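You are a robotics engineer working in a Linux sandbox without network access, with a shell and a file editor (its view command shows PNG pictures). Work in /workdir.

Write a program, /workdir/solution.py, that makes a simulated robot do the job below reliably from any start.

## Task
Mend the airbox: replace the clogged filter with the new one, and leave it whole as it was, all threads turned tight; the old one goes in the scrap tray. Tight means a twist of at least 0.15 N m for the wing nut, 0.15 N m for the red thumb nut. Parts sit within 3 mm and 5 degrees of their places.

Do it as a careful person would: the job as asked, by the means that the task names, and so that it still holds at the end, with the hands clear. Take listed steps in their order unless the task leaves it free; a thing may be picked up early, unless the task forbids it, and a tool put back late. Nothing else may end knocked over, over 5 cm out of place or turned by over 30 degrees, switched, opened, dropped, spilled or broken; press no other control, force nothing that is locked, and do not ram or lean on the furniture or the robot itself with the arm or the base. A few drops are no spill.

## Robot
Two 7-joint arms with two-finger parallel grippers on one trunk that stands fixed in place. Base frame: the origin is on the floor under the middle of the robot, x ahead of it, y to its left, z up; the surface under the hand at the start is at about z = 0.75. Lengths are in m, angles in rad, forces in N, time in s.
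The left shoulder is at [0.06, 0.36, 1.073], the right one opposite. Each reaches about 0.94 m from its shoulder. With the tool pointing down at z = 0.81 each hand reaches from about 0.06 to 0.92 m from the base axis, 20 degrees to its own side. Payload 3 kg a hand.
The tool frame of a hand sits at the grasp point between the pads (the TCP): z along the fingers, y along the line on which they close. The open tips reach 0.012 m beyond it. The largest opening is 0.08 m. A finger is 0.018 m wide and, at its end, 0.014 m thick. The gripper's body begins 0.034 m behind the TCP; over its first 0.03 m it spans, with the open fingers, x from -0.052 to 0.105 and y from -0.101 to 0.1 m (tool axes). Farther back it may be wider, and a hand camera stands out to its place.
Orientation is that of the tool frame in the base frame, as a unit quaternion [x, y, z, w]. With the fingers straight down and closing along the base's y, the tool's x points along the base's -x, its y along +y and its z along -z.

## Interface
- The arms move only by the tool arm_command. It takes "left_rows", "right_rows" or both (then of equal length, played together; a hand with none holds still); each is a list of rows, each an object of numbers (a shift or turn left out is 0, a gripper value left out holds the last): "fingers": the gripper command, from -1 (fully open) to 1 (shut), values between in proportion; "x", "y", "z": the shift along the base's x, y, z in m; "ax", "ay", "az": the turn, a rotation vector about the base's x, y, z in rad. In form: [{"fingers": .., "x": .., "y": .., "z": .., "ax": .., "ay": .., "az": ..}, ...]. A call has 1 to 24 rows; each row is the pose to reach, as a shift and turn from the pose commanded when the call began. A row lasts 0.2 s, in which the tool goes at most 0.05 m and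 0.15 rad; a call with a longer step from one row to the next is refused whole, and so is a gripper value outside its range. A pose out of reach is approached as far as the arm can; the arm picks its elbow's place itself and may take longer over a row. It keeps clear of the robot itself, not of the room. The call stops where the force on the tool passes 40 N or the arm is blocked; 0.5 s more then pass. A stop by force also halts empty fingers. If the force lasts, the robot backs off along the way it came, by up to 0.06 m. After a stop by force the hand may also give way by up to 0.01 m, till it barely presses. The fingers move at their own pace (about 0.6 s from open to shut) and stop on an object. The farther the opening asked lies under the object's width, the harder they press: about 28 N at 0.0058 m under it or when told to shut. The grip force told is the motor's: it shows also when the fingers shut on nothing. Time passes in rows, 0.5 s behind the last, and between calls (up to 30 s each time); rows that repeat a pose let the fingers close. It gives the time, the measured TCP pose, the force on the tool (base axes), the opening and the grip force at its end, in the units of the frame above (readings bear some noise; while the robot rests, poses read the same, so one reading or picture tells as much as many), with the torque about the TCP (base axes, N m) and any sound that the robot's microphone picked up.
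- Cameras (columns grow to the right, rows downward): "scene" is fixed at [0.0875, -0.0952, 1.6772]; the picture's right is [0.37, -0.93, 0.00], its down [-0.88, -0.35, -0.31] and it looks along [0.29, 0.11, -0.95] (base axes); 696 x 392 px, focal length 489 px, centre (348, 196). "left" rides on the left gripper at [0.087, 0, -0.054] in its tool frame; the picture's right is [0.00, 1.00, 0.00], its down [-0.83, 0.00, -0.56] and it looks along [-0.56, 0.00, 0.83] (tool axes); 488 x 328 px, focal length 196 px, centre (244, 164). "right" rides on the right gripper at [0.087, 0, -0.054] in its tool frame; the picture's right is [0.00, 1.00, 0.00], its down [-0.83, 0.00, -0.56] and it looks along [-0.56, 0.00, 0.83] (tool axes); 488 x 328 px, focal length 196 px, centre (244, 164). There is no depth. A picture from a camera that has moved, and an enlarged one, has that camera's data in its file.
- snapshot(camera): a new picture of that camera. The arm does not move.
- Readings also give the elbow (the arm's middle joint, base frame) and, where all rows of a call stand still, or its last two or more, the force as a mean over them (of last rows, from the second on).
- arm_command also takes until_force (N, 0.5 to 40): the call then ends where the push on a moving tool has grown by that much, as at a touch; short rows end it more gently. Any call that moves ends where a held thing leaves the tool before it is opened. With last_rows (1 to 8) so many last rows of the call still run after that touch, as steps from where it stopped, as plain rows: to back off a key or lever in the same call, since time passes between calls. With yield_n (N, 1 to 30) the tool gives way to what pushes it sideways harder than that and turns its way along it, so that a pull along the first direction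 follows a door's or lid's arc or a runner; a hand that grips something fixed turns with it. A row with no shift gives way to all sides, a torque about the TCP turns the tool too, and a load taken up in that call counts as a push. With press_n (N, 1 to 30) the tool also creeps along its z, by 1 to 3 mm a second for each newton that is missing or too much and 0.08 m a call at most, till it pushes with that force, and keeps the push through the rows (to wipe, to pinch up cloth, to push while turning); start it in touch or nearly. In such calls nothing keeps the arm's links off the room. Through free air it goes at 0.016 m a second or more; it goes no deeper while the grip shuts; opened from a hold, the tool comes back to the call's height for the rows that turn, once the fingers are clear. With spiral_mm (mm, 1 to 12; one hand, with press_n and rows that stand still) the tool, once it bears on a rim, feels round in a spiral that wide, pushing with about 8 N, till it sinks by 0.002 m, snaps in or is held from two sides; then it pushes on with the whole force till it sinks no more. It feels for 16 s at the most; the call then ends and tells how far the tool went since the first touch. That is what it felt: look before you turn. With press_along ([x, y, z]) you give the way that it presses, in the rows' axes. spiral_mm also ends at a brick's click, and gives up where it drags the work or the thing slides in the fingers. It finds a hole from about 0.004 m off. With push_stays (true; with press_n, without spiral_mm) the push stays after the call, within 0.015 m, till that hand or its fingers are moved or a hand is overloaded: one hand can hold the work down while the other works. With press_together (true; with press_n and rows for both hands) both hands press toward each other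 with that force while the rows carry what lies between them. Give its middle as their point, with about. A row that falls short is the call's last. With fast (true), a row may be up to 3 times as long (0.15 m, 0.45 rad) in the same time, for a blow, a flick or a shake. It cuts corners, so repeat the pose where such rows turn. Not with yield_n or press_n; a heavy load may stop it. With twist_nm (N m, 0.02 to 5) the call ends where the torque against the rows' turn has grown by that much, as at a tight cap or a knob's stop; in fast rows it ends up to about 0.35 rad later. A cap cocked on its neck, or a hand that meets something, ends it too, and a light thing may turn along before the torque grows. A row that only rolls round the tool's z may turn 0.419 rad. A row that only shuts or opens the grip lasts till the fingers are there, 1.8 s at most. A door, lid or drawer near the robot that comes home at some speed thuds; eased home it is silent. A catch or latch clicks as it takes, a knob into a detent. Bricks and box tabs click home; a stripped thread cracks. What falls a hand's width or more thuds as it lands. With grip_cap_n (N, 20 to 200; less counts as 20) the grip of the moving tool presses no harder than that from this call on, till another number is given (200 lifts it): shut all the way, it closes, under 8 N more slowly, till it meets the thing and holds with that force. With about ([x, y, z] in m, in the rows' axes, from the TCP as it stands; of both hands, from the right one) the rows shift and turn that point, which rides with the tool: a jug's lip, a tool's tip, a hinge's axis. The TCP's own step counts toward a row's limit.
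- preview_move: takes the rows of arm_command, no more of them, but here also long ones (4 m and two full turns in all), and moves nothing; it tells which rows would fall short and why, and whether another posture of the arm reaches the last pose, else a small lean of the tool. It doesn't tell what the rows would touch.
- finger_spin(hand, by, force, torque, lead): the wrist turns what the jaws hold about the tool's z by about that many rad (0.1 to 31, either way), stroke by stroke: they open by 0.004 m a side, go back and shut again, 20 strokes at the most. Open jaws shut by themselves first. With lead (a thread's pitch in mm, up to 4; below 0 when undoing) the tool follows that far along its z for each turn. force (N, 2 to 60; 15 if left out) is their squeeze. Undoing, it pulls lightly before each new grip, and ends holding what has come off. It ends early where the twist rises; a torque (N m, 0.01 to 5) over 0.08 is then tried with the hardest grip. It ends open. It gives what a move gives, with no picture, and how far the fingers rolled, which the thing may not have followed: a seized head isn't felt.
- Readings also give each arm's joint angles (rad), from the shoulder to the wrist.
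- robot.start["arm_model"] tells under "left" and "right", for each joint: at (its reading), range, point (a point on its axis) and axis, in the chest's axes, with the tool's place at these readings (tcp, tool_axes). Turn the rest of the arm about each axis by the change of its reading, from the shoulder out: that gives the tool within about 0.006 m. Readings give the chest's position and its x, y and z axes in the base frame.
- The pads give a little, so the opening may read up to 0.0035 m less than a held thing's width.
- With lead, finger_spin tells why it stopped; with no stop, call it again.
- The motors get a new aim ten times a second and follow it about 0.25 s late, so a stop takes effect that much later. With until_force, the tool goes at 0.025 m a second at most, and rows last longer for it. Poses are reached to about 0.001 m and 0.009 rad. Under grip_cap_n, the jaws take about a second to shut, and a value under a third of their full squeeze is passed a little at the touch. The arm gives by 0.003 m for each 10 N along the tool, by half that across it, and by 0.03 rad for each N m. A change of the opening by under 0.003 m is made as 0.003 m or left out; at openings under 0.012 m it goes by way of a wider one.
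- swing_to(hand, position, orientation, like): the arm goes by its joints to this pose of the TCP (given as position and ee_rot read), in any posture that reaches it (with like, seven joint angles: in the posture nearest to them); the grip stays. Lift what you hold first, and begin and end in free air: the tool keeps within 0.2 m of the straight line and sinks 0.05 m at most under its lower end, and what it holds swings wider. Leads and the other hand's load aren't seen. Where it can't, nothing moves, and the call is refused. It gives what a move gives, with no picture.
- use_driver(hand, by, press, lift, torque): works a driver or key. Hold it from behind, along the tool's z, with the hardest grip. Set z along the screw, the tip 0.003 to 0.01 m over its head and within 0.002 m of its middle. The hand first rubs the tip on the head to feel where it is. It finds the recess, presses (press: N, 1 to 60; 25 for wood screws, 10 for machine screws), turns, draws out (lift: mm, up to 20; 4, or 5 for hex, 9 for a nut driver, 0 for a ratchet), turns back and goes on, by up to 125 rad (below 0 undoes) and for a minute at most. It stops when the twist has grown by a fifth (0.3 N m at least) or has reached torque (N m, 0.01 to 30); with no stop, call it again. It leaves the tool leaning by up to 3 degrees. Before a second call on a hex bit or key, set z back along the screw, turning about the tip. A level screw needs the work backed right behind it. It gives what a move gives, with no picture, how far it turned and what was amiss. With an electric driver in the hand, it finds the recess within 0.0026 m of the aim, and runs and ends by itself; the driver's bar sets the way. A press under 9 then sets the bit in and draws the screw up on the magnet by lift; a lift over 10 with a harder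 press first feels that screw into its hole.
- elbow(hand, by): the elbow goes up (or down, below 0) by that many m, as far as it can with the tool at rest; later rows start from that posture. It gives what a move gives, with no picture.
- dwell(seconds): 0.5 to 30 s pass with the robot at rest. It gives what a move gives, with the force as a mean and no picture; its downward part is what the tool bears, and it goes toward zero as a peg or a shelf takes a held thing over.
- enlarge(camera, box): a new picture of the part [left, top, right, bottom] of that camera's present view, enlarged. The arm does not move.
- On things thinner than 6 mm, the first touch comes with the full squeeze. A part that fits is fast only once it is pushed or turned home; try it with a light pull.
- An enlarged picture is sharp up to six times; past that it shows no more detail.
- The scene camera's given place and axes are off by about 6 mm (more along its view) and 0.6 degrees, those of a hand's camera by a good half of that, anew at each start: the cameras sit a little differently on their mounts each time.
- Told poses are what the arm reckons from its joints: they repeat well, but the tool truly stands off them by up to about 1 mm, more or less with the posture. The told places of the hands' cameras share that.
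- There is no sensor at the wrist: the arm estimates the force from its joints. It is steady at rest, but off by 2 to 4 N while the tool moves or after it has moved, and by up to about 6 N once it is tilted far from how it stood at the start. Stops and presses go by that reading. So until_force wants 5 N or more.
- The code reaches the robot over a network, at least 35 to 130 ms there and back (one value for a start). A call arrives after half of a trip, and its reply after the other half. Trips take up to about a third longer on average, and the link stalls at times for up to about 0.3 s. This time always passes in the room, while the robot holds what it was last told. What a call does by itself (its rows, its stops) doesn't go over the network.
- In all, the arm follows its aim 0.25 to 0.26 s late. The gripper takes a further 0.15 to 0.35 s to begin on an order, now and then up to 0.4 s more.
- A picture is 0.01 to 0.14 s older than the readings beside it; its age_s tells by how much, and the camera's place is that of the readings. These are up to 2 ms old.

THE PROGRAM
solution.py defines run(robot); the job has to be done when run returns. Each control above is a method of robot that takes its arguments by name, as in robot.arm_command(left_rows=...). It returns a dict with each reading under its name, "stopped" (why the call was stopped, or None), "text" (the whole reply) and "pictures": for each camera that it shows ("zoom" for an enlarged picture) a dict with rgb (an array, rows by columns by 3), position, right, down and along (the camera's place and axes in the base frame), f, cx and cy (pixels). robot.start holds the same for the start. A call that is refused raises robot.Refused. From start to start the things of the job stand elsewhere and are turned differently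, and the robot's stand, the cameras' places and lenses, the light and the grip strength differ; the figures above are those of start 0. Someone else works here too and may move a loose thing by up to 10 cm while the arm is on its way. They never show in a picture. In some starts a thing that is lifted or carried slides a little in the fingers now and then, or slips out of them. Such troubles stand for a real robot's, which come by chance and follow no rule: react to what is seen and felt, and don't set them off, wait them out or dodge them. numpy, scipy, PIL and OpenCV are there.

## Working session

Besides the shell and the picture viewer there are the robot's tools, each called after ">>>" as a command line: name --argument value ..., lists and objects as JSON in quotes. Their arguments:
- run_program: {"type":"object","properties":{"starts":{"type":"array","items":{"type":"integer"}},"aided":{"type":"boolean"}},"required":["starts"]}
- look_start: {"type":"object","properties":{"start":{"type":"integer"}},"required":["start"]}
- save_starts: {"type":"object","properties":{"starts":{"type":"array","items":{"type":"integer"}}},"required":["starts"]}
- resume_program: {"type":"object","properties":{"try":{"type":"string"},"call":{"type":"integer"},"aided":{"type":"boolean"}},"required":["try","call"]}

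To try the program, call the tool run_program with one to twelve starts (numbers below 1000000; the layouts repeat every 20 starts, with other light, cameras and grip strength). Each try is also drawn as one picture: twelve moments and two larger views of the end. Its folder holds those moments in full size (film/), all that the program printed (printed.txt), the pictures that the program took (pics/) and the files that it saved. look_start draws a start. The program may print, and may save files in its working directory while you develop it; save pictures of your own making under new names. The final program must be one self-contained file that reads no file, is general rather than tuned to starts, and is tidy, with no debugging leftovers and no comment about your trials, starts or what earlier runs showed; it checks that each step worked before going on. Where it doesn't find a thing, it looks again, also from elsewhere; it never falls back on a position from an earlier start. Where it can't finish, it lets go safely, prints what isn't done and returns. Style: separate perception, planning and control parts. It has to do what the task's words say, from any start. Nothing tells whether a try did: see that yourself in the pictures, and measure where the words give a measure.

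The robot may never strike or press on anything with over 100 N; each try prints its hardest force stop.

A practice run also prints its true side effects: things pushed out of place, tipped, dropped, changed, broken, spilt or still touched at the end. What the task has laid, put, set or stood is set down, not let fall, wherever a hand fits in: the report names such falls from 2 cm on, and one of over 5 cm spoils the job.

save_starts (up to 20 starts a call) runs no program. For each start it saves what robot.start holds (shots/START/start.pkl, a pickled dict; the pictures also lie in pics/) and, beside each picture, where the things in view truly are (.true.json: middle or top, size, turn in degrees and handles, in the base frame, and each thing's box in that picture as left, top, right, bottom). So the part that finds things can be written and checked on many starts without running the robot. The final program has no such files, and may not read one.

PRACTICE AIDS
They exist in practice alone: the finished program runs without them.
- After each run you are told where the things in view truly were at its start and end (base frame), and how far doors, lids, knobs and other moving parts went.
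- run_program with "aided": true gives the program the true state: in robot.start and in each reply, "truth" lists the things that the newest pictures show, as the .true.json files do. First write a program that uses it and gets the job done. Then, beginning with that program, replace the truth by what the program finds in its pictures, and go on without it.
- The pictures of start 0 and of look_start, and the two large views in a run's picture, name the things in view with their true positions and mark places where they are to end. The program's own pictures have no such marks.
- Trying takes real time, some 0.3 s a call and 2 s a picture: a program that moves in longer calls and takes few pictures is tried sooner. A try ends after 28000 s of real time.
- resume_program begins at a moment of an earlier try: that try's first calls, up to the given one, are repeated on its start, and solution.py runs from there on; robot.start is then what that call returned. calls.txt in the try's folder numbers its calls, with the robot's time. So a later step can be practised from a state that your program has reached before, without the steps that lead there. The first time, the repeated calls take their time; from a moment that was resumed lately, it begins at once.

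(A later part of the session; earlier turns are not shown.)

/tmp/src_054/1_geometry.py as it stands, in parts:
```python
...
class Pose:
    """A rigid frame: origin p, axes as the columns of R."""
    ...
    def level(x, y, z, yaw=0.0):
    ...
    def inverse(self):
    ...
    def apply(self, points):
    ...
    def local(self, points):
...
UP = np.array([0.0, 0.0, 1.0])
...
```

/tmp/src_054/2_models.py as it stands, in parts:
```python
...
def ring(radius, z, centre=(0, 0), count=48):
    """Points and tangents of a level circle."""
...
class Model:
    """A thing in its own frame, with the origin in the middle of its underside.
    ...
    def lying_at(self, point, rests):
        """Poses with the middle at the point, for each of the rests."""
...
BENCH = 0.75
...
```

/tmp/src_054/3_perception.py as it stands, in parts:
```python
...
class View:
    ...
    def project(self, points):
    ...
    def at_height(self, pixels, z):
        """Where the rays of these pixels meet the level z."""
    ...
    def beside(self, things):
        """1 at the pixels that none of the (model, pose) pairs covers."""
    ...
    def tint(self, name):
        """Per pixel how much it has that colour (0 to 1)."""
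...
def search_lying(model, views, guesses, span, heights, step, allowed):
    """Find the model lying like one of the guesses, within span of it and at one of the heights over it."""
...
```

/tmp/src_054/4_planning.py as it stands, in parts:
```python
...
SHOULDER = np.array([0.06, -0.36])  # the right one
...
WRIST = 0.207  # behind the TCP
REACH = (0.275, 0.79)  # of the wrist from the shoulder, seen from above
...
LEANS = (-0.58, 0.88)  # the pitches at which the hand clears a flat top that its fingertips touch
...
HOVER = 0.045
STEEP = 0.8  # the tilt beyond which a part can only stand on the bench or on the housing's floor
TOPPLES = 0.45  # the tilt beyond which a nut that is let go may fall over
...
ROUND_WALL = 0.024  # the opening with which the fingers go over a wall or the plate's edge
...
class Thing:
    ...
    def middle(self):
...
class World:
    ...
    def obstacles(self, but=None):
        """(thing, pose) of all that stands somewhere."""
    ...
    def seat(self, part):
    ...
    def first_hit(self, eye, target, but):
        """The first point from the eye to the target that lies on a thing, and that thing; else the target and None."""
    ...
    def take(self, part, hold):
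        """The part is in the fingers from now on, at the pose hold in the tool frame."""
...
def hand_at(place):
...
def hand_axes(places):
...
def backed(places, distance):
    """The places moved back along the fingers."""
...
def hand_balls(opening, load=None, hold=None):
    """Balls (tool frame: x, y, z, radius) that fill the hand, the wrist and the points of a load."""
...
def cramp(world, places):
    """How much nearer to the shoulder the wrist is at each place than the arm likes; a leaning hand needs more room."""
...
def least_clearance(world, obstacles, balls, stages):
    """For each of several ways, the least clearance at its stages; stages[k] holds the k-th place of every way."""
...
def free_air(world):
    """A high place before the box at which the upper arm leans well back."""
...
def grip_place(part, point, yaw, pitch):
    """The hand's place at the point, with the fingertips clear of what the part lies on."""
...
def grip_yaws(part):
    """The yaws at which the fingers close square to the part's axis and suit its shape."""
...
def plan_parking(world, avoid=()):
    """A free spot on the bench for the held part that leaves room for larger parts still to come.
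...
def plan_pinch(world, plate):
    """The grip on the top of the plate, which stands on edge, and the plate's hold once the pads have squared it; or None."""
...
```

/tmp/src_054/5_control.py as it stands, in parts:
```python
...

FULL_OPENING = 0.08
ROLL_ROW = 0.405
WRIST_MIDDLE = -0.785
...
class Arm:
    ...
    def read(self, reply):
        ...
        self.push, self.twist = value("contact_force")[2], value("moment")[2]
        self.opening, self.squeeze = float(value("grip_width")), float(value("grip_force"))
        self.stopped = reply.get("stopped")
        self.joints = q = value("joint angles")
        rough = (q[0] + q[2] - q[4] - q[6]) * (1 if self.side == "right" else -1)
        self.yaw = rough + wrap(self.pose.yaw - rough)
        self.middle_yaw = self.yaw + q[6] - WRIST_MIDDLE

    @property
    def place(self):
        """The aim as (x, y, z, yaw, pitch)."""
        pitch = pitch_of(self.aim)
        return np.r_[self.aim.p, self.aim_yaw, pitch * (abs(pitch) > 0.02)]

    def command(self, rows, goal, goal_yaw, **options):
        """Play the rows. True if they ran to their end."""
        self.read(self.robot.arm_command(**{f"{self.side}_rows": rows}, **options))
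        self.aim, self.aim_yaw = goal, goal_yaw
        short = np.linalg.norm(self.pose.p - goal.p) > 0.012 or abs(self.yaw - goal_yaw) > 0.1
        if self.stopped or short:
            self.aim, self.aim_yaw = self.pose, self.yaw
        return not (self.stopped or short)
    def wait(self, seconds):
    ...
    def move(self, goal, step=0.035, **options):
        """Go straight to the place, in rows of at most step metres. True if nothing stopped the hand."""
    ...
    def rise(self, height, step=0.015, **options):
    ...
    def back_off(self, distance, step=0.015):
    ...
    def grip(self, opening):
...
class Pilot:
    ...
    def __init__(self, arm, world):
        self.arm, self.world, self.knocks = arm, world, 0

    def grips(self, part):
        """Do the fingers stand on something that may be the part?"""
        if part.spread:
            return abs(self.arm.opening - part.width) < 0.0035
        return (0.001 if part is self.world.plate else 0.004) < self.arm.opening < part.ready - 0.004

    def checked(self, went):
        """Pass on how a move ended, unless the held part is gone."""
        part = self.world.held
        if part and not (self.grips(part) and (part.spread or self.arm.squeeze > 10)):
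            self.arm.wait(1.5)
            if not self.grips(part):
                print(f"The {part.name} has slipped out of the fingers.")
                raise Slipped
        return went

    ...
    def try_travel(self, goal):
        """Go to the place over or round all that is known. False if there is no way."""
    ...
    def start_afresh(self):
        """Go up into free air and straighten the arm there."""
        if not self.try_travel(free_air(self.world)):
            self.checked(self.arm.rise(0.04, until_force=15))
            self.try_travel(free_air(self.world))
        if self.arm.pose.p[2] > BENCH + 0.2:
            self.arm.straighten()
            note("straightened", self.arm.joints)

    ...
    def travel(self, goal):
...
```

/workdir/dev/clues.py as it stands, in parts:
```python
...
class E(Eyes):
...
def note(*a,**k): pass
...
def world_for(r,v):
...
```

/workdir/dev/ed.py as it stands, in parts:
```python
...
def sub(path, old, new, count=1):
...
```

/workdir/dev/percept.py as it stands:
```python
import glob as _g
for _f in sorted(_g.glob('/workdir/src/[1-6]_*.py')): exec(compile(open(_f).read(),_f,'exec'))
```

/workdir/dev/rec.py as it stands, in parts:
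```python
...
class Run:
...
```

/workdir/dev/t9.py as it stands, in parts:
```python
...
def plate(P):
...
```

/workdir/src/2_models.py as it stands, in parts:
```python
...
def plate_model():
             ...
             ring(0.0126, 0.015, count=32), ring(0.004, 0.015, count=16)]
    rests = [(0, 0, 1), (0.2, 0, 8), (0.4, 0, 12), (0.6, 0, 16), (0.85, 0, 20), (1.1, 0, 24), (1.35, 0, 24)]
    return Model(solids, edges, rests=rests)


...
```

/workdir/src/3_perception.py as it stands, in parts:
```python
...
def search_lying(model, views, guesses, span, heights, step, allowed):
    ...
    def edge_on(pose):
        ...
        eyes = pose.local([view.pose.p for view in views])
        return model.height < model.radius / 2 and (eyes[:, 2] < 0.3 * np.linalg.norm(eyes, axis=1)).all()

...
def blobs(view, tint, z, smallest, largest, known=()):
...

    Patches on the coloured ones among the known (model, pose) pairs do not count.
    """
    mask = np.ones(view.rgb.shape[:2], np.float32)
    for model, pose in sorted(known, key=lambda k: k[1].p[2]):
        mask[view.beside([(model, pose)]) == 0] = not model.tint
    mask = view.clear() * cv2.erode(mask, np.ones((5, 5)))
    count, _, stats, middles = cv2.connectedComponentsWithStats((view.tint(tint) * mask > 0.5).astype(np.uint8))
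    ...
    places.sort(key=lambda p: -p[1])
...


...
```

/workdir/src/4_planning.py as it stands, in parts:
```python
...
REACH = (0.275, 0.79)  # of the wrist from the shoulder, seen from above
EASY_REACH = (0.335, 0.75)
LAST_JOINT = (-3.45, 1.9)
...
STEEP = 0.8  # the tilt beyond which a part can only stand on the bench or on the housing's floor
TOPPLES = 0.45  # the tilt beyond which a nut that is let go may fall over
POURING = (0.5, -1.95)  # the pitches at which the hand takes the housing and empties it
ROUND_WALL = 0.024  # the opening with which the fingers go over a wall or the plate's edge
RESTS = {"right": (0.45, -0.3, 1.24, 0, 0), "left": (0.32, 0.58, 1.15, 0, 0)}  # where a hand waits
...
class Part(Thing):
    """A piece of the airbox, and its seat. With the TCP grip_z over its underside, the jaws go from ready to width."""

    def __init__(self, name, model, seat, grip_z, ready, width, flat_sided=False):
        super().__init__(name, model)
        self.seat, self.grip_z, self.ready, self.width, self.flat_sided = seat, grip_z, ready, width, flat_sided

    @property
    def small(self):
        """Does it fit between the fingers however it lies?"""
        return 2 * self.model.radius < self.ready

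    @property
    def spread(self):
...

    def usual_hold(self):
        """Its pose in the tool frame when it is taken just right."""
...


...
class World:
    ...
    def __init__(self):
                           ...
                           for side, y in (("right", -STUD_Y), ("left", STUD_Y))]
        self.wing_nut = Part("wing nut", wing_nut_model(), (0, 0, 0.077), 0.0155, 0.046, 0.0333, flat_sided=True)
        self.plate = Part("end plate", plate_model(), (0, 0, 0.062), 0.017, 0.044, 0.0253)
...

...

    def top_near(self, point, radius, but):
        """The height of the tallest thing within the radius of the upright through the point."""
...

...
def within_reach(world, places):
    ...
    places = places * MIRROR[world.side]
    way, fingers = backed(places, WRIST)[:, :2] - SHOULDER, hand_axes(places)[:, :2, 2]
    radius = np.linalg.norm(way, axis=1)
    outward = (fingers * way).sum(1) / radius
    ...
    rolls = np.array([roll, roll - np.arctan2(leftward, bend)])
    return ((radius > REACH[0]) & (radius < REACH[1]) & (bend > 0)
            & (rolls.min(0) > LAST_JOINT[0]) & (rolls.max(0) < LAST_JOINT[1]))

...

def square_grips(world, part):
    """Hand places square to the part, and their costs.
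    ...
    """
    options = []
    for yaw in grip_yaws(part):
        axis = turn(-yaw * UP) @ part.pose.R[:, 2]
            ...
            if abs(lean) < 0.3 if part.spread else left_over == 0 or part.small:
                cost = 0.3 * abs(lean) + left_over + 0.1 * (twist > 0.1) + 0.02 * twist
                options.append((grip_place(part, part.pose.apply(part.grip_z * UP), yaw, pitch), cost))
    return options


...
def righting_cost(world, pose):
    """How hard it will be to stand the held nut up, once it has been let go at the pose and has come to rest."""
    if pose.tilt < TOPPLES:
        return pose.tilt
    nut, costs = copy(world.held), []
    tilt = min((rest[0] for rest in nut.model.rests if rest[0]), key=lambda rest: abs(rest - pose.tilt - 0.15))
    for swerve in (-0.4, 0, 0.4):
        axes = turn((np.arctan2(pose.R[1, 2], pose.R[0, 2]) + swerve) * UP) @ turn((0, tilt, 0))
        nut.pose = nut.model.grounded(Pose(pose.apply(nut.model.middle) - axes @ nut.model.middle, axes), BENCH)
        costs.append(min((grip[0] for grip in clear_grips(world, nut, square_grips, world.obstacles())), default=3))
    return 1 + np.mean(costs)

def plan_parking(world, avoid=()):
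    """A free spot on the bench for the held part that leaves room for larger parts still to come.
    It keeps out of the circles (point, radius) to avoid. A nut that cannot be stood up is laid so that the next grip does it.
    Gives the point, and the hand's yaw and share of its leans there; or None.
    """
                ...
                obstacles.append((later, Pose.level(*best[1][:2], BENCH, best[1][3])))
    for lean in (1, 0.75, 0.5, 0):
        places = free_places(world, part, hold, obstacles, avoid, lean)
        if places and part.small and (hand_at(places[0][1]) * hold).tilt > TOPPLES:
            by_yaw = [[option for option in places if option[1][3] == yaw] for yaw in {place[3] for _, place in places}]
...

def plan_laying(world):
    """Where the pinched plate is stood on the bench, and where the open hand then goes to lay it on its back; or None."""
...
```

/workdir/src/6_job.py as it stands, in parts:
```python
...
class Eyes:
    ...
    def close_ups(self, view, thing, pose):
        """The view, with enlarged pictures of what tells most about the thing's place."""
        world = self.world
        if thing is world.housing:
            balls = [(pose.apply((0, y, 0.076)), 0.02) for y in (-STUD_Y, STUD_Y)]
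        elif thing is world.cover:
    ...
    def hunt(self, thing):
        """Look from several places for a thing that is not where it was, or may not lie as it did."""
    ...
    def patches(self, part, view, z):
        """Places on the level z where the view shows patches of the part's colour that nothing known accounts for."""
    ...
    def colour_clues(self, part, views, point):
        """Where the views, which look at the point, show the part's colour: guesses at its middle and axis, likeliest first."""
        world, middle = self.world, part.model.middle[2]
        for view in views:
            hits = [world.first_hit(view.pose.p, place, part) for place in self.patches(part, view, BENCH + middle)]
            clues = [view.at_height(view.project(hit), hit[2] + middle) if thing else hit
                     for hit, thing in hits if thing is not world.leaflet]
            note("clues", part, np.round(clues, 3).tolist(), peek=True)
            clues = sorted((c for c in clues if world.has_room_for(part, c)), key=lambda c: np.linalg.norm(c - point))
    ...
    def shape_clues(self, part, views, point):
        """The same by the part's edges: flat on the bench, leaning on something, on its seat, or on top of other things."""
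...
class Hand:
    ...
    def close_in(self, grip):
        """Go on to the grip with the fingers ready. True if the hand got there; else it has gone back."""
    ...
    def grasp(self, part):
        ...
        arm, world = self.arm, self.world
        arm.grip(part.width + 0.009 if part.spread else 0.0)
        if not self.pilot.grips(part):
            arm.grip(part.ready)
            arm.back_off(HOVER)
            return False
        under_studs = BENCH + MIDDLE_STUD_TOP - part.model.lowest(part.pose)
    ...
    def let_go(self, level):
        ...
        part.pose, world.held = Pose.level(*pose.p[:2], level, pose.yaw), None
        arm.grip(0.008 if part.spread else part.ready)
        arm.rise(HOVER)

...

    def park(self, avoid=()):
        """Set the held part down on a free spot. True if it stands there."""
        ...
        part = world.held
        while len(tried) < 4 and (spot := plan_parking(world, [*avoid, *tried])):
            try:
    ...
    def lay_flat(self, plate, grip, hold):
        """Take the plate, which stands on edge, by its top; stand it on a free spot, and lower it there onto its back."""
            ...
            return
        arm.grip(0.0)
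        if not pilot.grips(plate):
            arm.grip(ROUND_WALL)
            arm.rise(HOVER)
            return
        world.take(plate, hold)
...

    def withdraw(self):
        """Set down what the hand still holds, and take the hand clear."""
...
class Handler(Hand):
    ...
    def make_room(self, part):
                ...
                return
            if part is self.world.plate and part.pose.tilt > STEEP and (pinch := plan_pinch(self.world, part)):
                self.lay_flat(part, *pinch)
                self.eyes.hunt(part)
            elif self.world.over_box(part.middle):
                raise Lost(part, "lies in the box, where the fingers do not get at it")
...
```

```bash
cd /workdir && grep -v "^  c" runs/054_start127/log.txt | grep -v "^ \|^$" | awk '/INJECT/{p=1} p' | cut -c1-190 | head -24; cat dev/clues.py | head -30; cat dev/res.py; cat dev/right.py | head -60
```

```text
INJECT left thumb nut [0.404, -0.315, 0.896] 
SLIPPED c144 left thumb nut [ 0.4  -0.34  0.9 ] T([0.402, -0.276, 0.817], -147.0, 0) H([0.446, -0.007], -70.0)
HUNT c146 left thumb nut
clues c160 left thumb nut [[0.428, -0.3, 0.759]] T([0.402, -0.276, 0.817], -147.0, 0) H([0.446, -0.007], -70.0)
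examined c168 left thumb nut at[0.4161, -0.2999, 0.7607] yaw-1.4 err[ 13.84 -23.25 -47.28] tyaw-57.0 tilt0 0.0766 [0.4283, -0.2995, 0.759] 0.1448
clues c169 left thumb nut [] T([0.402, -0.276, 0.817], -147.0, 0) H([0.446, -0.007], -70.0)
clues c170 left thumb nut [] T([0.402, -0.276, 0.817], -147.0, 0) H([0.446, -0.007], -70.0)
clues c174 left thumb nut [[0.444, -0.264, 0.759], [1.095, -1.036, 0.759]] T([0.402, -0.276, 0.817], -147.0, 0) H([0.446, -0.007], -70.0)
examined c181 left thumb nut at[0.4347, -0.2722, 0.7518] yaw153.5 err[ 25.49   7.28 -61.03] tyaw-57.0 tilt0 1.0852 [0.4435, -0.2694, 0.7443] 0.2355
clues c185 left thumb nut [[0.377, -0.304, 0.759]] T([0.402, -0.276, 0.817], -147.0, 0) H([0.446, -0.007], -70.0)
examined c193 left thumb nut at[0.3629, -0.302, 0.7383] yaw67.5 err[-36.31 -18.5  -74.56] tyaw-57.0 tilt0 1.0885 [0.3771, -0.3037, 0.759] 0.1364
clues c199 left thumb nut [[0.461, -0.331, 0.759], [0.991, 0.671, 0.759]] T([0.402, -0.276, 0.817], -147.0, 0) H([0.446, -0.007], -70.0)
examined c208 left thumb nut at[0.4643, -0.3105, 0.7589] yaw-134.2 err[ 56.77 -40.24 -53.83] tyaw-57.0 tilt0 1.0741 [0.4612, -0.3309, 0.759] 0.0365
clues c212 left thumb nut [[0.406, -0.329, 0.759]] T([0.402, -0.276, 0.817], -147.0, 0) H([0.446, -0.007], -70.0)
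examined c219 left thumb nut at[0.4222, -0.3226, 0.7487] yaw84.6 err[ 21.06 -37.65 -67.63] tyaw-57.0 tilt0 1.4979 [0.4061, -0.3288, 0.759] 0.0851
clues c224 left thumb nut [] T([0.36, 0.231, 0.759], 140.0, 0) H([0.446, -0.007], -70.0)
clues c227 left thumb nut [[0.643, 0.5, 0.759]] T([0.36, 0.231, 0.759], 140.0, 0) H([0.446, -0.007], -70.0)
clues c231 left thumb nut [] T([0.36, 0.231, 0.759], 140.0, 0) H([0.446, -0.007], -70.0)
clues c235 left thumb nut [] T([0.36, 0.231, 0.759], 140.0, 0) H([0.446, -0.007], -70.0)
TROUBLE c235 Traceback (most recent call last):
<run_path>.Slipped
During handling of the above exception, another exception occurred:
Traceback (most recent call last):
<run_path>.Lost: the left thumb nut was not found
import sys; sys.path.insert(0,'/workdir/dev')
from rec import *
import time
class E(Eyes):
    def __init__(s,w): s.world=w
import percept; 
def note(*a,**k): pass
percept.note=note
def world_for(r,v):
    w=W; S=pickle.load(open(r.d+'/states.pkl','rb')); st=S[max(k for k in S if S[k]['n']<=v.tag)]
    for t in THINGS.values(): t.pose=None
    for n,p,R in v.rec['others']: THINGS[n].pose=Pose(p,R)
    w.corner=Pose(*st['corner']); w.inside=[THINGS[n] for n in st['inside']]; return w
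for run,name in [a.split(':') for a in sys.argv[1:]]:
    r=Run(run); name={'c':'cover','p':'end plate'}[name]
    for tag in r.notes('clues',name)[:3]:
        v=r.view(tag-1); w=world_for(r,v); part=THINGS[name]; w.inside=[p for p in w.inside if p is not part]
        if part.pose is None: continue
        t=[t for t in v.rec['truth'] if name in t['name']]; t0=time.time()
        c=E(w).clues(part,v,np.r_[part.pose.p[:2],BENCH+.02])
        print(run,tag,t and (t[0]['centre'],t[0]['tilt']),'from',part.pose.p[:2].round(2),[(np.round((x-t[0]['centre'])*1000)).tolist() for x in c] if t else c,'%.0fs'%(time.time()-t0),flush=True)
# build a solution that goes on from STEP k of a run: python3 dev/res.py 035_start90 12 [extra]
import sys,pickle,os
st=pickle.load(open(f'runs/{sys.argv[1]}/states.pkl','rb'))[int(sys.argv[2])]
open('/tmp/res.py','w').write(open('dev/x5.py').read()%(pickle.dumps(st),int(sys.argv[2])))
os.system('sh dev/build.sh "/tmp/res.py '+' '.join(sys.argv[3:])+'"'); print('call',st['n'])
# kinematic benchmark of standing a fallen nut up: python3 dev/right.py seed n
import sys; sys.path.insert(0,'/workdir/dev')
from st import *
from collections import Counter
rng=np.random.default_rng(int(sys.argv[1])); res=Counter(); NEW=True; t0=time.time()
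runs=sorted(glob.glob('runs/040_start*'))+[d for d in sorted(glob.glob('runs/035_start*')) if int(d[14:])>=92]
for it in range(int(sys.argv[2])):
    d=runs[rng.integers(len(runs))][5:]; wing=rng.random()<0.4
    w=state(d,int(rng.choice([4,9]) if wing else rng.choice([1,2,11,12]))); n=w.wing_nut if wing else w.thumb_nuts[int(rng.integers(2))]
    if n in w.inside: w.inside.remove(n)
    n.pose=None; rests=[r for r in n.model.rests if 0.5<r[0]<3]
    def lay(p,tilt,roll,head):
        R=turn(head*UP)@turn((0,tilt,0))@turn(roll*UP); q=Pose(np.r_[p[:2],0]-(R@n.model.middle)*(1,1,0),R); return q.moved((0,0,BENCH-n.model.lowest(q)))
    while True:
        p=w.housing.pose.apply((rng.uniform(-.14,.2),rng.uniform(-.3,.3),0.008)); x,y,_=w.corner.local(p)
        if x>0.01 and y<-0.01 and min(t.distance(p,q) for t,q in w.obstacles())>0.017: break
    r=rests[rng.integers(len(rests))]; n.pose=lay(p,r[0],r[1],rng.uniform(0,7)); out='stuck'; log=[]
    for move in range(1,9):
        g=plan_grips(w,n)
        if not g: out='nogrip' if move==1 else 'nogrip later'; break
        hand=hand_pose(g[0][0][:3],*g[0][0][3:]); true=hand.inverse()*n.pose
        square=abs(true.R[1,2])<0.45; w.take(n,gripped(n,true))
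        if square: true=w.hold
        if NEW: s=plan_parking(w)
        else:
            s=plan_parking(w)
            if s is None: w.hold=n.usual_hold(); s=plan_parking(w)
        if s is None: out='noroom'; break
        pl=setting_place(n,w.hold,*s); q=hand_pose(pl[:3],*pl[3:])*true; w.held=None; log.append((round(g[0][0][4],2),square,round(pl[4],2),round(q.tilt,2)))
        if q.tilt<0.5:
            n.pose=Pose.level(*q.p[:2],BENCH,q.yaw); out=move if plan_grips(w,n) else 'nogrip upright'; break
        r=min([r for r in rests if r[1]==0],key=lambda r:abs(r[0]-q.tilt-0.15)); n.pose=lay(q.apply(n.model.middle)+rng.normal(0,.004,3),r[0],0,np.arctan2(q.R[1,2],q.R[0,2])+rng.normal(0,.3))
    res['wing' if wing else 'thumb',out]+=1
    if out=='stuck' and len(sys.argv)>3: print(d,n.name,[tuple(map(float,l)) for l in log])
for k in ('thumb','wing'): print(k,sorted([(str(b),c) for (a,b),c in res.items() if a==k]))
print('%.0f s'%(time.time()-t0))
```

```bash
cd /workdir && grep -v "^  c" runs/054_start128/log.txt | grep -v "^ \|^$" | awk '/INJECT end/{p=1} p' | cut -c1-170 | head -8; cat dev/rec.py | head -50; cat dev/show.py; sed -n 60,96p src/2_models.py
```

```text
INJECT end plate [0.614, 0.038, 0.881] 
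STALE c279 wing nut [0.57 0.1 ] -> [0.57, 0.127, 0.758] -74.0 5
SLIPPED c279 end plate [0.63 0.06 0.88] T([0.594, 0.081, 0.758], 66.0, 176) H([0.502, -0.118], -98.0)
HUNT c281 end plate
clues c291 end plate at[0.5948, 0.082, 0.7631] yaw-0.0 err[ 1.17  0.76 12.61] tyaw156.0 tilt176 0.0573 0.1600 0.3370 T([0.594, 0.081, 0.758], 66.0, 176) H([0.502, -0.118]
examined c302 end plate at[0.5948, 0.0815, 0.7633] yaw-44.8 err[ 1.36  0.14 12.79] tyaw156.0 tilt176 0.0934 [0.5952, 0.0818, 0.7706] 0.3564
clues c303 end plate at[0.5007, -0.0879, 0.8269] yaw-0.7 err[ -94.53 -168.17   76.29] tyaw156.0 tilt176 0.1920 0.0900 0.3159 T([0.594, 0.081, 0.758], 66.0, 176) H([0.502,
examined c313 end plate at[0.4862, -0.108, 0.8124] yaw111.5 err[-109.3  -185.     60.58] tyaw156.0 tilt176 0.6046 [0.4995, -0.0872, 0.8343] 0.2310
from bundle import *; import pickle,re
W=World(); THINGS={t.name:t for t in W.parts+[W.housing,W.tray,W.leaflet]}
class Run:
    def __init__(s,d):
        s.d=d if d.startswith('runs') else glob.glob('runs/'+d)[0]; s.R={r['tag']:r for r in pickle.load(open(s.d+'/views.pkl','rb'))}; s.log=open(s.d+'/log.txt').read().splitlines()
        fs=sorted([f for f in glob.glob(s.d+'/pics/*.png') if '/000_' not in f],key=lambda f:int(f.split('/')[-1].split('_')[0])); s.F={}; k=0
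        for t,r in sorted(s.R.items()):
            p=(Pose(*r['riders'][0][1:])*MOUNT).p
            while np.linalg.norm(np.array(json.load(open(fs[k][:-4]+'.json'))['position'])-p)>0.003: k+=1
            s.F[t]=fs[k]; k+=1
    def view(s,tag):
        r=s.R[tag]; f=s.F[tag]
        un=lambda L:[(fingers_model(r['opening']) if n=='fingers' else THINGS[n].model,Pose(p,R)) for n,p,R in L]
        v=View(load(f),Pose(*r['err']),un(r['riders']),un(r['others'])); v.tool=v.riders[0][1]; v.rec=r; v.zoom='zoom' in f; v.tag=tag; return v
    def group(s,tag):
        "full view and zooms up to tag"
        t=tag
        while t not in s.R or 'zoom' in s.F[t]: t-=1
        return [s.view(k) for k in range(t,tag+1) if k in s.R]
    def notes(s,what,name):
        return [int(l.split()[1][1:]) for l in s.log if l.startswith(what+' ') and name in l]
def truth_pose(v,thing,near):
    key={'cover':'cover','housing':'filter housing'}.get(thing.name,'thumb' if 'thumb' in thing.name else thing.name)
    t=min([t for t in v.rec['truth'] if key in t['name'] and 'centre' in t],key=lambda t:np.linalg.norm(np.array(t['centre'])[:2]-near[:2]))
    p=Pose.level(*t['centre'],np.radians(t['yaw']+90)); h=.09 if thing.name=='housing' else thing.model.height
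    return p*Pose((-0.014*(thing.name=='housing'),0,-h/2))
import sys; sys.path.insert(0,'/workdir/dev')
from rec import *
# usage: show.py run:tag[:thing] ...   draws the group of views ending at tag, with the logged pose
ims=[]
for a in sys.argv[1:]:
    run,tag,*rest=a.split(':'); r=Run(run); tag=int(tag); items=[]
    for l in r.log:
        m=re.match(rf'(sight|rise|hold) c{tag} (.*?) at(\[.*?\]) yaw([-\d.]+)',l)
        if m: items=[(THINGS[m[2]].model,Pose.level(*eval(m[3]),np.radians(float(m[4]))))]
    vs=r.group(tag)
    if rest: vs=[vs[int(k)] for k in rest[0].split(',')]
    ims+=[draw(v,items,1) for v in vs]
save(ims,3)
                for a in np.arctan2(d[1], d[0]) + np.array([-spread, spread])]
        return [line((*f, self.low), (*f, self.high), self.flank_count) for f in feet]


class Box:
    def __init__(self, low, high):
        self.low, self.high = np.minimum(low, high), np.maximum(low, high)
        self.hull = np.array(list(product(*zip(self.low, self.high))))

    def contains(self, q, grow):
        return ((q > self.low - grow) & (q < self.high + grow)).all(-1)

    def distance(self, q):
        return corner_distance(np.maximum(self.low - q, q - self.high))

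    def flanks(self, eye):
        return []


class Model:
    """A thing in its own frame, with the origin in the middle of its underside.

    symmetry is the least turn that leaves it alike (None if it is round);
    tint names its colour, which shows at the paint points;
    rests are the ways in which it may lie after a fall: (tilt, roll about its own axis, headings to try);
    marks are further lines that tell it from other things, and make up its detailed model.
    """

    def __init__(self, solids, edges, symmetry=None, tint=None, paint=None, rests=(), marks=()):
        self.solids, self.edges, self.rests = solids, joined(edges), rests
        self.detailed = Model(solids, [*edges, *marks], symmetry, tint, paint, rests) if marks else self
        self.symmetry, self.tint, self.paint = symmetry, tint, paint
        self.hull = np.vstack([solid.hull for solid in solids] or [self.edges[0]])
        self.height = self.hull[:, 2].max()
        self.radius = np.hypot(self.hull[:, 0], self.hull[:, 1]).max()
        self.middle = self.height / 2 * UP
```

```bash
cd /workdir && python3 dev/show.py 054_start128:302 054_start128:299 054_start128:296 2>&1 | tail -3; sed -n 50,80p dev/rec.py; cat dev/bundle.py | head -50
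```

```text
import sys,glob; sys.path.insert(0,'/workdir/dev')
from io_ import *; from percept import *; from viz import *
MOUNT=Pose((0.0866,0,-0.0536),np.array([[0,1,0],[-0.8259,0,-0.5638],[-0.5638,0,0.8259]]).T)
def mk(p,err=None,w=0.08):
    v=View(load(p),err); v.tool=v.told*MOUNT.inverse(); v.blockers=[(fingers_model(w),v.tool)]; v.riders=list(v.blockers); return v
def bundle(views,scene,P,free,rounds=((0.002,0.0015,0.001),(0.0007,0.0005,0.0004,0.0003),(0.0003,0.0002,0.0002))):
    """scene(P,i,view)->[(model,pose)]; P has ex,ey,ez,rx,ry,rz,fs"""
    f0=[v.f for v in views]
    def setcam(P):
        e=Pose((P['ex'],P['ey'],P['ez']),turn((P['rx'],P['ry'],P['rz'])))
        for v,f in zip(views,f0): v.pose=v.told*e; v.f=f*(1+P.get('fs',0))
    def alle(m,p,v): return joined([m.edges]+[f for s in m.solids for f in s.flanks(p.local(v.pose.p))])
    for rs in rounds:
        setcam(P); masks=[]
        for i,v in enumerate(views):
            items=scene(P,i,v); mm=[]
            for m,p in items:
                pts,_=alle(m,p,v); w=p.apply(pts); k=v.shows(w)&~m.hides(p,w,v.pose.p,-0.0003)
                for o,q in items+v.blockers:
                    if o is not m: k&=~o.hides(q,w,v.pose.p,0.0004 if (o,q) in v.blockers else -0.0002)
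                mm.append(k)
            masks.append(mm)
        def place(x):
            Q=dict(P); 
            for n,d in zip(free,x): Q[n]+=d
            setcam(Q); out=[]
            for i,v in enumerate(views):
                for (m,p),k in zip(scene(Q,i,v),masks[i]):
                    pts,t=alle(m,p,v)
                    if len(k)==len(pts) and k.sum()>3: out.append((v,p.apply(pts[k]),t[k]@p.R.T))
            return out
        x=solve_edges(place,len(free),rs)
        for n,d in zip(free,x): P[n]+=d
    setcam(P); return P
def show(P,free): print(' '.join(f'{n}={P[n]*1000:.2f}' for n in free))
def drawall(v,items,S=1):
    keep=v.blockers; v.blockers=keep+items; im=draw(v,items,S); v.blockers=keep; return im
CAM=['ex','ey','ez','rx','ry','rz']
```

View /tmp/a.png

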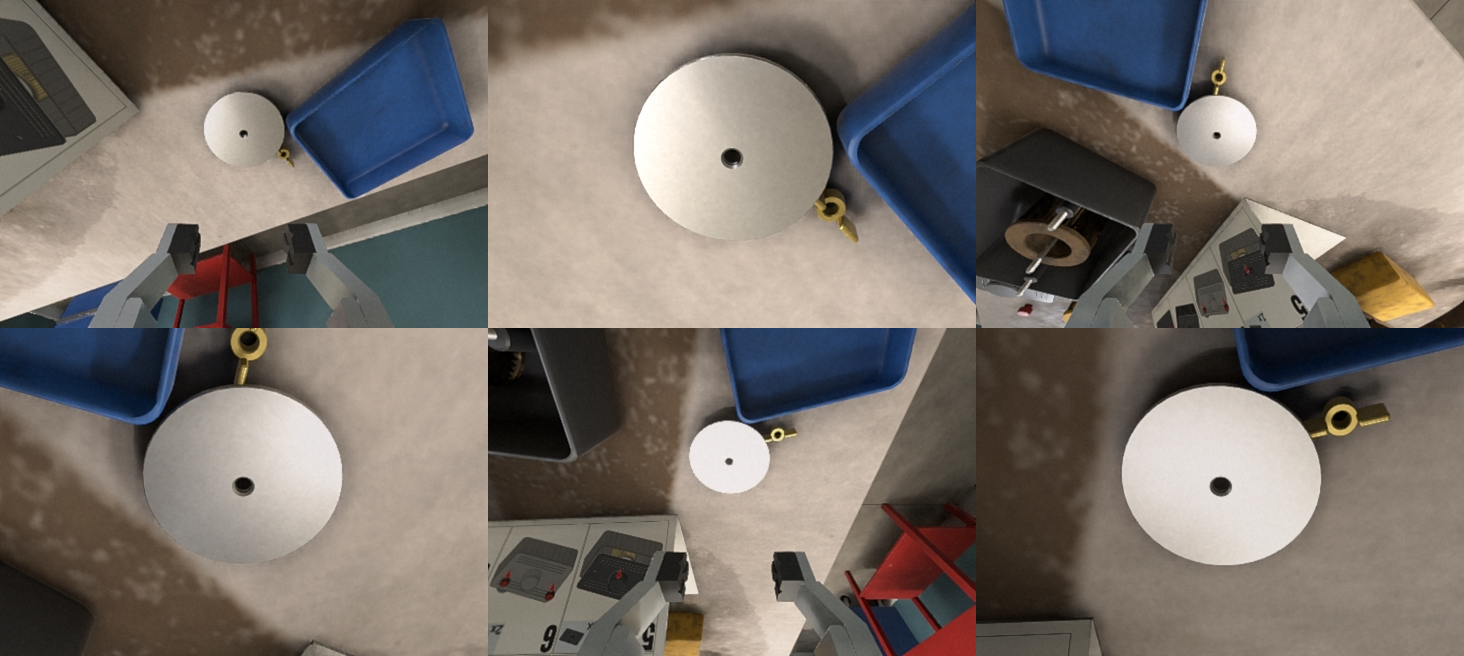

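```bash
cd /workdir && cat dev/ed.py && cat > /tmp/e1.py <<'EOF'
import sys; sys.path.insert(0,'/workdir/dev')
from ed import *
# --- grip watching
sub(C,'''        self.arm, self.world, self.knocks = arm, world, 0

    def grips(self, part):
        """Do the fingers stand on something that may be the part?"""
        if part.spread:
            return abs(self.arm.opening - part.width) < 0.0035
        return (0.001 if part is self.world.plate else 0.004) < self.arm.opening < part.ready - 0.004
''','''        self.arm, self.world, self.knocks = arm, world, 0
        self.widths = None  # the openings between which the fingers stand while they hold the part

    def grips(self):
        return self.widths[0] < self.arm.opening < self.widths[1]

    def seize(self, part, widths):
        """Close the fingers on the part. True if they come to stand between those openings; else they open again."""
        arm, before, self.widths = self.arm, self.arm.opening, widths
        arm.grip(part.width + 0.009 if part.spread else 0.0)
        if self.grips() and not arm.stopped:
            return True
        arm.grip(before)
        return False
''')
sub(C,'''        if part and not (self.grips(part) and (part.spread or self.arm.squeeze > 10)):
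            self.arm.wait(1.5)
            if not self.grips(part):''','''        if part and not (self.grips() and (part.spread or self.arm.squeeze > 10)):
            self.arm.wait(1.5)
            if not self.grips():''')
sub(J,'''        arm.grip(part.width + 0.009 if part.spread else 0.0)
        if not self.pilot.grips(part):
            arm.grip(part.ready)
            arm.back_off(HOVER)
''','''        if not self.pilot.seize(part, part.widths):
            arm.back_off(HOVER)
''')
sub(J,'''        arm.grip(0.0)
        if not pilot.grips(plate):
            arm.grip(ROUND_WALL)
            arm.rise(HOVER)
''','''        if not pilot.seize(plate, (0.001, 0.006)):
            arm.rise(HOVER)
''')
sub(J,'''        arm.grip(0.008 if part.spread else part.ready)
''','''        arm.grip(0.008 if part.spread else max(part.ready, arm.opening + 0.01))
''')
sub(P,'''    def usual_hold(self):''','''    @property
    def widths(self):
        """The openings between which the fingers may stand on it."""
        return (self.width - 0.0035, self.width + 0.0035) if self.spread else (0.0045, self.ready - 0.004)

    def usual_hold(self):''')
sub(C,"FULL_OPENING = 0.08\n","")
sub(P,"ROUND_WALL = 0.024 ","FULL_OPENING = 0.08\nROUND_WALL = 0.024 ")
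# --- wrist keeps off the trunk; escapes
sub(P,'''    way, fingers = backed(places, WRIST)[:, :2] - SHOULDER, hand_axes(places)[:, :2, 2]
''','''    wrists, fingers = backed(places, WRIST)[:, :2], hand_axes(places)[:, :2, 2]
    way = wrists - SHOULDER
''')
sub(P,'''    return ((radius > REACH[0]) & (radius < REACH[1]) & (bend > 0)
''','''    return ((radius > REACH[0]) & (radius < REACH[1]) & (bend > 0) & (wrists[:, 0] > CHEST)
''')
sub(P,"EASY_REACH = ","CHEST = 0.225  # how far ahead the wrist stays, so that the forearm clears the trunk and the other shoulder\nEASY_REACH = ")
sub(C,'''        if not self.try_travel(free_air(self.world)):
            self.checked(self.arm.rise(0.04, until_force=15))
            self.try_travel(free_air(self.world))
''','''        for escape in ((0, 0, 0.04), (0.04, 0, 0.02), None):
            if self.try_travel(free_air(self.world)) or not escape:
                break
            self.checked(self.arm.move(self.arm.place + (*escape, 0, 0), 0.015, until_force=15))
''')
# --- colours and supports
sub(V,"Patches on the coloured ones among the known (model, pose) pairs do not count.","Patches on those of the known (model, pose) pairs that may show the same colour do not count.")
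sub(V,"= not model.tint\n",'= model.tint not in {tint, "brass"} and not (model.tint and tint == "brass")\n')
sub(J,'''            hits = [world.first_hit(view.pose.p, place, part) for place in self.patches(part, view, BENCH + middle)]
            clues = [view.at_height(view.project(hit), hit[2] + middle) if thing else hit
                     for hit, thing in hits if thing is not world.leaflet]
''','''            clues = [clue for place in self.patches(part, view, BENCH + part.model.middle[2])
                     for clue in world.rests_in_line(view.pose.p, place, part)]
''')
sub(J,'''        world, middle = self.world, part.model.middle[2]
        for view in views:
            clues''','''        world = self.world
        for view in views:
            clues''')
sub(P,'''    def top_near(self''','''    def rests_in_line(self, eye, target, part):
        """Where on the line from the eye to the target, which is by the bench, the part's middle may have come to rest."""
        (hit, blocker), lift = self.first_hit(eye, target, part), part.model.middle
        if blocker:
            return [hit + (eye - hit) * lift[2] / (eye - hit)[2]] * (blocker is not self.leaflet)
        foot, support = self.first_hit(eye - lift, target - lift, part)
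        return [target] + [foot + lift] * (support is not None and foot[2] > BENCH + 0.01)

    def top_near(self''')
# --- nuts
sub(P,"TOPPLES = 0.45  # the tilt beyond which a nut that is let go may fall over\n","")
sub(P,'''    """A piece of the airbox, and its seat. With the TCP grip_z over its underside, the jaws go from ready to width."""

    def __init__(self, name, model, seat, grip_z, ready, width, flat_sided=False):
        super().__init__(name, model)
        self.seat, self.grip_z, self.ready, self.width, self.flat_sided = seat, grip_z, ready, width, flat_sided
''','''    """A piece of the airbox, and its seat. With the TCP grip_z over its underside, the jaws go from ready to width.

    Let go at a tilt beyond topples, it may fall over.
    """

    def __init__(self, name, model, seat, grip_z, ready, width, flat_sided=False, topples=0.48):
        super().__init__(name, model)
        self.seat, self.grip_z, self.ready, self.width = seat, grip_z, ready, width
        self.flat_sided, self.topples = flat_sided, topples
''')
sub(P,"0.0333, flat_sided=True)","0.0333, flat_sided=True, topples=0.7)")
sub(P,'''def square_grips(world, part):''','''def purchase(nut, place):
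    """How well the pads cover the nut's flanks (0 to 1)."""
    flank = hand_at(place).local(nut.pose.apply(np.linspace(0.004, 0.015, 6)[:, None] * UP))
    return np.clip(np.minimum(0.012 - flank[:, 2], 0.009 - np.abs(flank[:, 0])) / 0.003, 0, 1).mean()


def square_grips(world, part):''')
sub(P,'''                cost = 0.3 * abs(lean) + left_over + 0.1 * (twist > 0.1) + 0.02 * twist
                options.append((grip_place(part, part.pose.apply(part.grip_z * UP), yaw, pitch), cost))
    return options
''','''                cost = 0.3 * abs(lean) + left_over + 0.5 * (left_over > part.topples) + 0.1 * (twist > 0.1) + 0.02 * twist
                for deeper in (0, 0.003, 0.006, 0.009) if fallen else [0]:
                    place = grip_place(part, part.pose.apply((part.grip_z - deeper) * UP), yaw, pitch)
                    options.append((place, cost + (25 * deeper + 2 * max(0.6 - purchase(part, place), 0) if fallen else 0)))
    return options
''')
sub(P,'''    options = []
    for yaw in grip_yaws(part):''','''    options, fallen = [], part.small and part.pose.tilt > part.topples
    for yaw in grip_yaws(part):''')
sub(P,'''    if pose.tilt < TOPPLES:
        return pose.tilt
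    nut, costs = copy(world.held), []
    tilt = min((rest[0] for rest in nut.model.rests if rest[0]), key=lambda rest: abs(rest - pose.tilt - 0.15))
    for swerve in (-0.4, 0, 0.4):
''','''    nut, costs = copy(world.held), []
    if pose.tilt < nut.topples:
        return pose.tilt
    tilts = sorted({rest[0] for rest in nut.model.rests if rest[0]}, key=lambda rest: abs(rest - pose.tilt - 0.15))
    for tilt, swerve in product(tilts[:2], (-0.3, 0.3)):
''')
sub(P,"(hand_at(places[0][1]) * hold).tilt > TOPPLES:","(hand_at(places[0][1]) * hold).tilt > part.topples:")
# --- inverted plate
sub(M,'''(1.1, 0, 24), (1.35, 0, 24)]
    return Model(solids, edges, rests=rests)''','''(1.1, 0, 24), (1.35, 0, 24),
             (2.9, 0, 8), (np.pi, 0, 1)]
    return Model(solids, edges, rests=rests, marks=[ring(0.0402, 0, count=72), ring(0.004, 0, count=24)])''')
sub(V,"(eyes[:, 2] < 0.3 * np.linalg.norm(eyes, axis=1)).all()","(np.abs(eyes[:, 2]) < 0.3 * np.linalg.norm(eyes, axis=1)).all()")
sub(P,'''def plan_parking(world, avoid=()):''','''def plan_parking(world, avoid, leans):''')
sub(P,'''    Gives the point, and the hand's yaw and share of its leans there; or None.''','''    Gives the point, the hand's yaw, and which of the shares of its leans it takes there; or None.''')
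sub(P,"    for lean in (1, 0.75, 0.5, 0):\n        places = free","    for lean in leans:\n        places = free")
sub(J,"    def park(self, avoid=()):","    def park(self, avoid=(), leans=(1, 0.75, 0.5, 0)):")
sub(J,"plan_parking(world, [*avoid, *tried])","plan_parking(world, [*avoid, *tried], leans)")
sub(P,'''def plan_laying(world):''','''def plan_rim_grip(world, plate):
    """How to take the plate that stands on its boss: by its rim, just short of where that is too wide for the jaws.

    Gives the place from which the hand slides in level, and the grip; or None.
    """
    yaws = np.arange(-9, 19) * np.pi / 9
    ahead = np.c_[np.cos(yaws), np.sin(yaws), np.zeros((len(yaws), 3))]
    grips = np.c_[np.tile(plate.pose.apply(0.0013 * UP) + 0.0033 * UP, (len(yaws), 1)), yaws, 0 * yaws + LEANS[0]] - 0.021 * ahead
    starts = grips - 0.02 * ahead
    gaps = least_clearance(world, world.obstacles(but=plate), hand_balls(FULL_OPENING), [grips, starts, backed(starts, HOVER)])
    best = np.argmax(np.minimum(gaps, 0.012) - 0.002 * np.abs(yaws) - 0.2 * cramp(world, grips) - (gaps < 0.001))
    return (starts[best], grips[best]) if gaps[best] > 0.001 else None


def plan_laying(world):''')
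sub(J,'''    def withdraw(self):''','''    def turn_over(self, plate, start, grip):
        """Take the plate that stands on its boss; swing it past the upright, and stand it where it can sink onto its back."""
        arm, world, pilot = self.arm, self.world, self.pilot
        arm.grip(FULL_OPENING)
        pilot.travel(backed(start, HOVER))
        note("rim", plate, grip.round(3).tolist())
        if not (self.close_in(start) and arm.move(grip, step=0.004, until_force=8) and pilot.seize(plate, (0.06, 0.0795))):
            arm.move(backed(start, HOVER))
            return
        world.take(plate, arm.pose.inverse() * plate.pose)
        self.in_doubt = True
        pilot.checked(arm.back_off(0.03))
        self.park(leans=[1.45])

    def withdraw(self):''')
sub(J,'''            if part is self.world.plate and part.pose.tilt > STEEP and (pinch := plan_pinch(self.world, part)):
                self.lay_flat(part, *pinch)
                self.eyes.hunt(part)
''','''            tilt = part.pose.tilt * (part is self.world.plate)
            if STEEP < tilt < 2 and (pinch := plan_pinch(self.world, part)):
                self.lay_flat(part, *pinch)
                self.eyes.hunt(part)
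            elif tilt > 2 and (rim_grip := plan_rim_grip(self.world, part)):
                self.turn_over(part, *rim_grip)
''')
EOF
python3 /tmp/e1.py && python3 dev/final.py
```

```text
import os; os.chdir('/workdir')
G,M,V,P,C,J=['src/'+f for f in ('1_geometry.py','2_models.py','3_perception.py','4_planning.py','5_control.py','6_job.py')]
def sub(path, old, new, count=1):
    s = open(path).read()
    assert old in s, (path, old[:60])
    open(path, 'w').write(s.replace(old, new, count))
def block(path, start, end, new):
    s = open(path).read(); a = s.index(start); b = s.index(end, a + 1)
    open(path, 'w').write(s[:a] + new + s[b:])
unused in no_handicap {'pose'}
unused in any_grips {'world'}
unused in flanks {'eye'}
never used: []
undefined: []
2554 lines; longest 130
```

```bash
cd /workdir && cat > /tmp/e2.py <<'EOF'
import sys; sys.path.insert(0,'/workdir/dev')
from ed import *
sub(V,'''    mask = np.ones(view.rgb.shape[:2], np.float32)
    for model, pose in sorted(known''','''    mask, alike = np.ones(view.rgb.shape[:2], np.float32), ("brass", "yellow", "red") if tint == "brass" else (tint,)
    for model, pose in sorted(known''')
sub(V,'= model.tint not in {tint, "brass"} and not (model.tint and tint == "brass")\n','= model.tint not in alike\n')
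sub(P,'''    grips = np.c_[np.tile(plate.pose.apply(0.0013 * UP) + 0.0033 * UP, (len(yaws), 1)), yaws, 0 * yaws + LEANS[0]] - 0.021 * ahead
''','''    grips = np.array([(*plate.pose.p + 0.002 * UP, yaw, LEANS[0]) for yaw in yaws]) - 0.021 * ahead
''')
EOF
python3 /tmp/e2.py; python3 dev/final.py | tail -1; cat dev/percept.py; cat dev/st.py
cat > /tmp/t1.py <<'EOF'
import sys; sys.path.insert(0,'/workdir/dev'); sys.argv=sys.argv[:1]
exec(open('/workdir/dev/clues.py').read().split('for run,name in')[0])
r=Run('054_start128'); vs=[r.view(t) for t in sorted(r.R) if 281<t<=290]; print([(v.tag,v.zoom) for v in vs])
w=world_for(r,vs[0]); part=w.plate; w.inside=[p for p in w.inside if p is not part]
import percept; percept.note=lambda *a,**k: print(a[0],a[2].p.round(3),*a[3:])
t0=time.time()
for c in E(w).shape_clues(part,vs,np.r_[part.pose.p[:2],BENCH+.02]): print('clue',c)
print(time.time()-t0)
vs=[r.view(t) for t in (296,299,302)]; m=part.model.detailed; span=.012+.3*m.radius; pt=np.array([.5952,.0818,.7606])
pose,sc=search_lying(m,vs,m.lying_at(pt,m.rests),span,np.linspace(-.6,.6,9)*span,.0015,partial(w.could_lie,part)); print(pose.p,pose.tilt,sc,time.time()-t0)
part.pose=pose; w.wing_nut.pose=Pose.level(.57,.127,.75,0.28); print(plan_rim_grip(w,part))
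# red on yellow
import glob
for d in sorted(glob.glob('runs/054_start*')):
    r=Run(d); out=[]
    for t in sorted(r.R)[::7]:
        v=r.view(t); f=[b for b in v.blockers if b[0].tint=='yellow']
        if f and not v.zoom:
            on=(v.beside(f)==0)*(v.beside([b for b in v.blockers if b[0].tint=='red'])>0)
            if on.sum()>200: out.append(int(((v.tint('red')>.5)*on).sum()))
    print(d,out)
EOF
python3 /tmp/t1.py
```

```text
2554 lines; longest 128
import glob as _g
for _f in sorted(_g.glob('/workdir/src/[1-6]_*.py')): exec(compile(open(_f).read(),_f,'exec'))
import sys,pickle,time,glob
exec(''.join(open(f).read() for f in sorted(glob.glob('/workdir/src/[1-9]_*.py'))))
np.set_printoptions(precision=3, suppress=True, linewidth=200)
def state(run,k=None):
    S=pickle.load(open(f'runs/{run}/states.pkl','rb')); st=S[max(S) if k is None else k]; w=World()
    T={t.name:t for t in w.parts+[w.housing,w.tray,w.leaflet]}; un=lambda p:p and Pose(*p)
    for n,p in st['things'].items(): T[n].pose=un(p)
    w.corner,w.inside=un(st['corner']),[T[n] for n in st['inside']]; return w
[(284, False), (287, False), (290, False)]
clues [0.595 0.082 0.763] 0.06540029794089312 0.16 0.40605817935084804
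clue (array([0.5954, 0.0818, 0.7707]), array([ 0.0607, -0.0241,  0.9979]))
clues [ 0.493 -0.113  0.811] 0.10452170295068053 0.09 0.35319973293887336
clue (array([ 0.4943, -0.1129,  0.8189]), array([0.1042, 0.0042, 0.9945]))
clues [0.595 0.082 0.766] 3.0842759778121778 0.12 0.7303911191946849
clue (array([0.5946, 0.0821, 0.7585]), array([-0.0537,  0.0198, -0.9984]))
clues [0.595 0.082 0.763] 0.06485926497827407 0.09 0.40563666119929587
clue (array([0.5954, 0.0818, 0.7707]), array([ 0.0603, -0.0237,  0.9979]))
14.749587059020996
[0.5949 0.0814 0.7659] 3.049878859968657 0.8830394780899173 38.63932704925537
None
runs/054_start120 [1, 0, 3, 0, 3, 0, 0, 130, 0]
runs/054_start121 [2, 1, 5, 0, 1, 0, 0, 106, 0, 2, 97, 0, 0]
runs/054_start122 [0, 0, 0, 38, 0, 6, 0, 211, 0]
runs/054_start123 [0, 0, 71, 0, 49, 71, 32, 0, 0, 0, 0]
runs/054_start124 [0, 0, 0, 0, 0, 0, 2, 0, 1, 1]
runs/054_start125 [0, 1, 3, 0, 0, 18, 1, 0, 0, 263, 0]
runs/054_start126 [13, 2, 26, 31]
runs/054_start127 [0, 4921, 2150]
runs/054_start128 [0, 0, 0, 0, 0, 0, 0, 66, 0, 0, 0]
runs/054_start129 [0, 0, 0, 0, 14, 31, 0, 0, 3, 0, 0]
runs/054_start130 [0, 11, 52, 0, 4, 12, 0, 23, 19]
runs/054_start131 [0, 0, 0, 0, 0, 34, 24, 1, 0, 19, 10, 0]
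```

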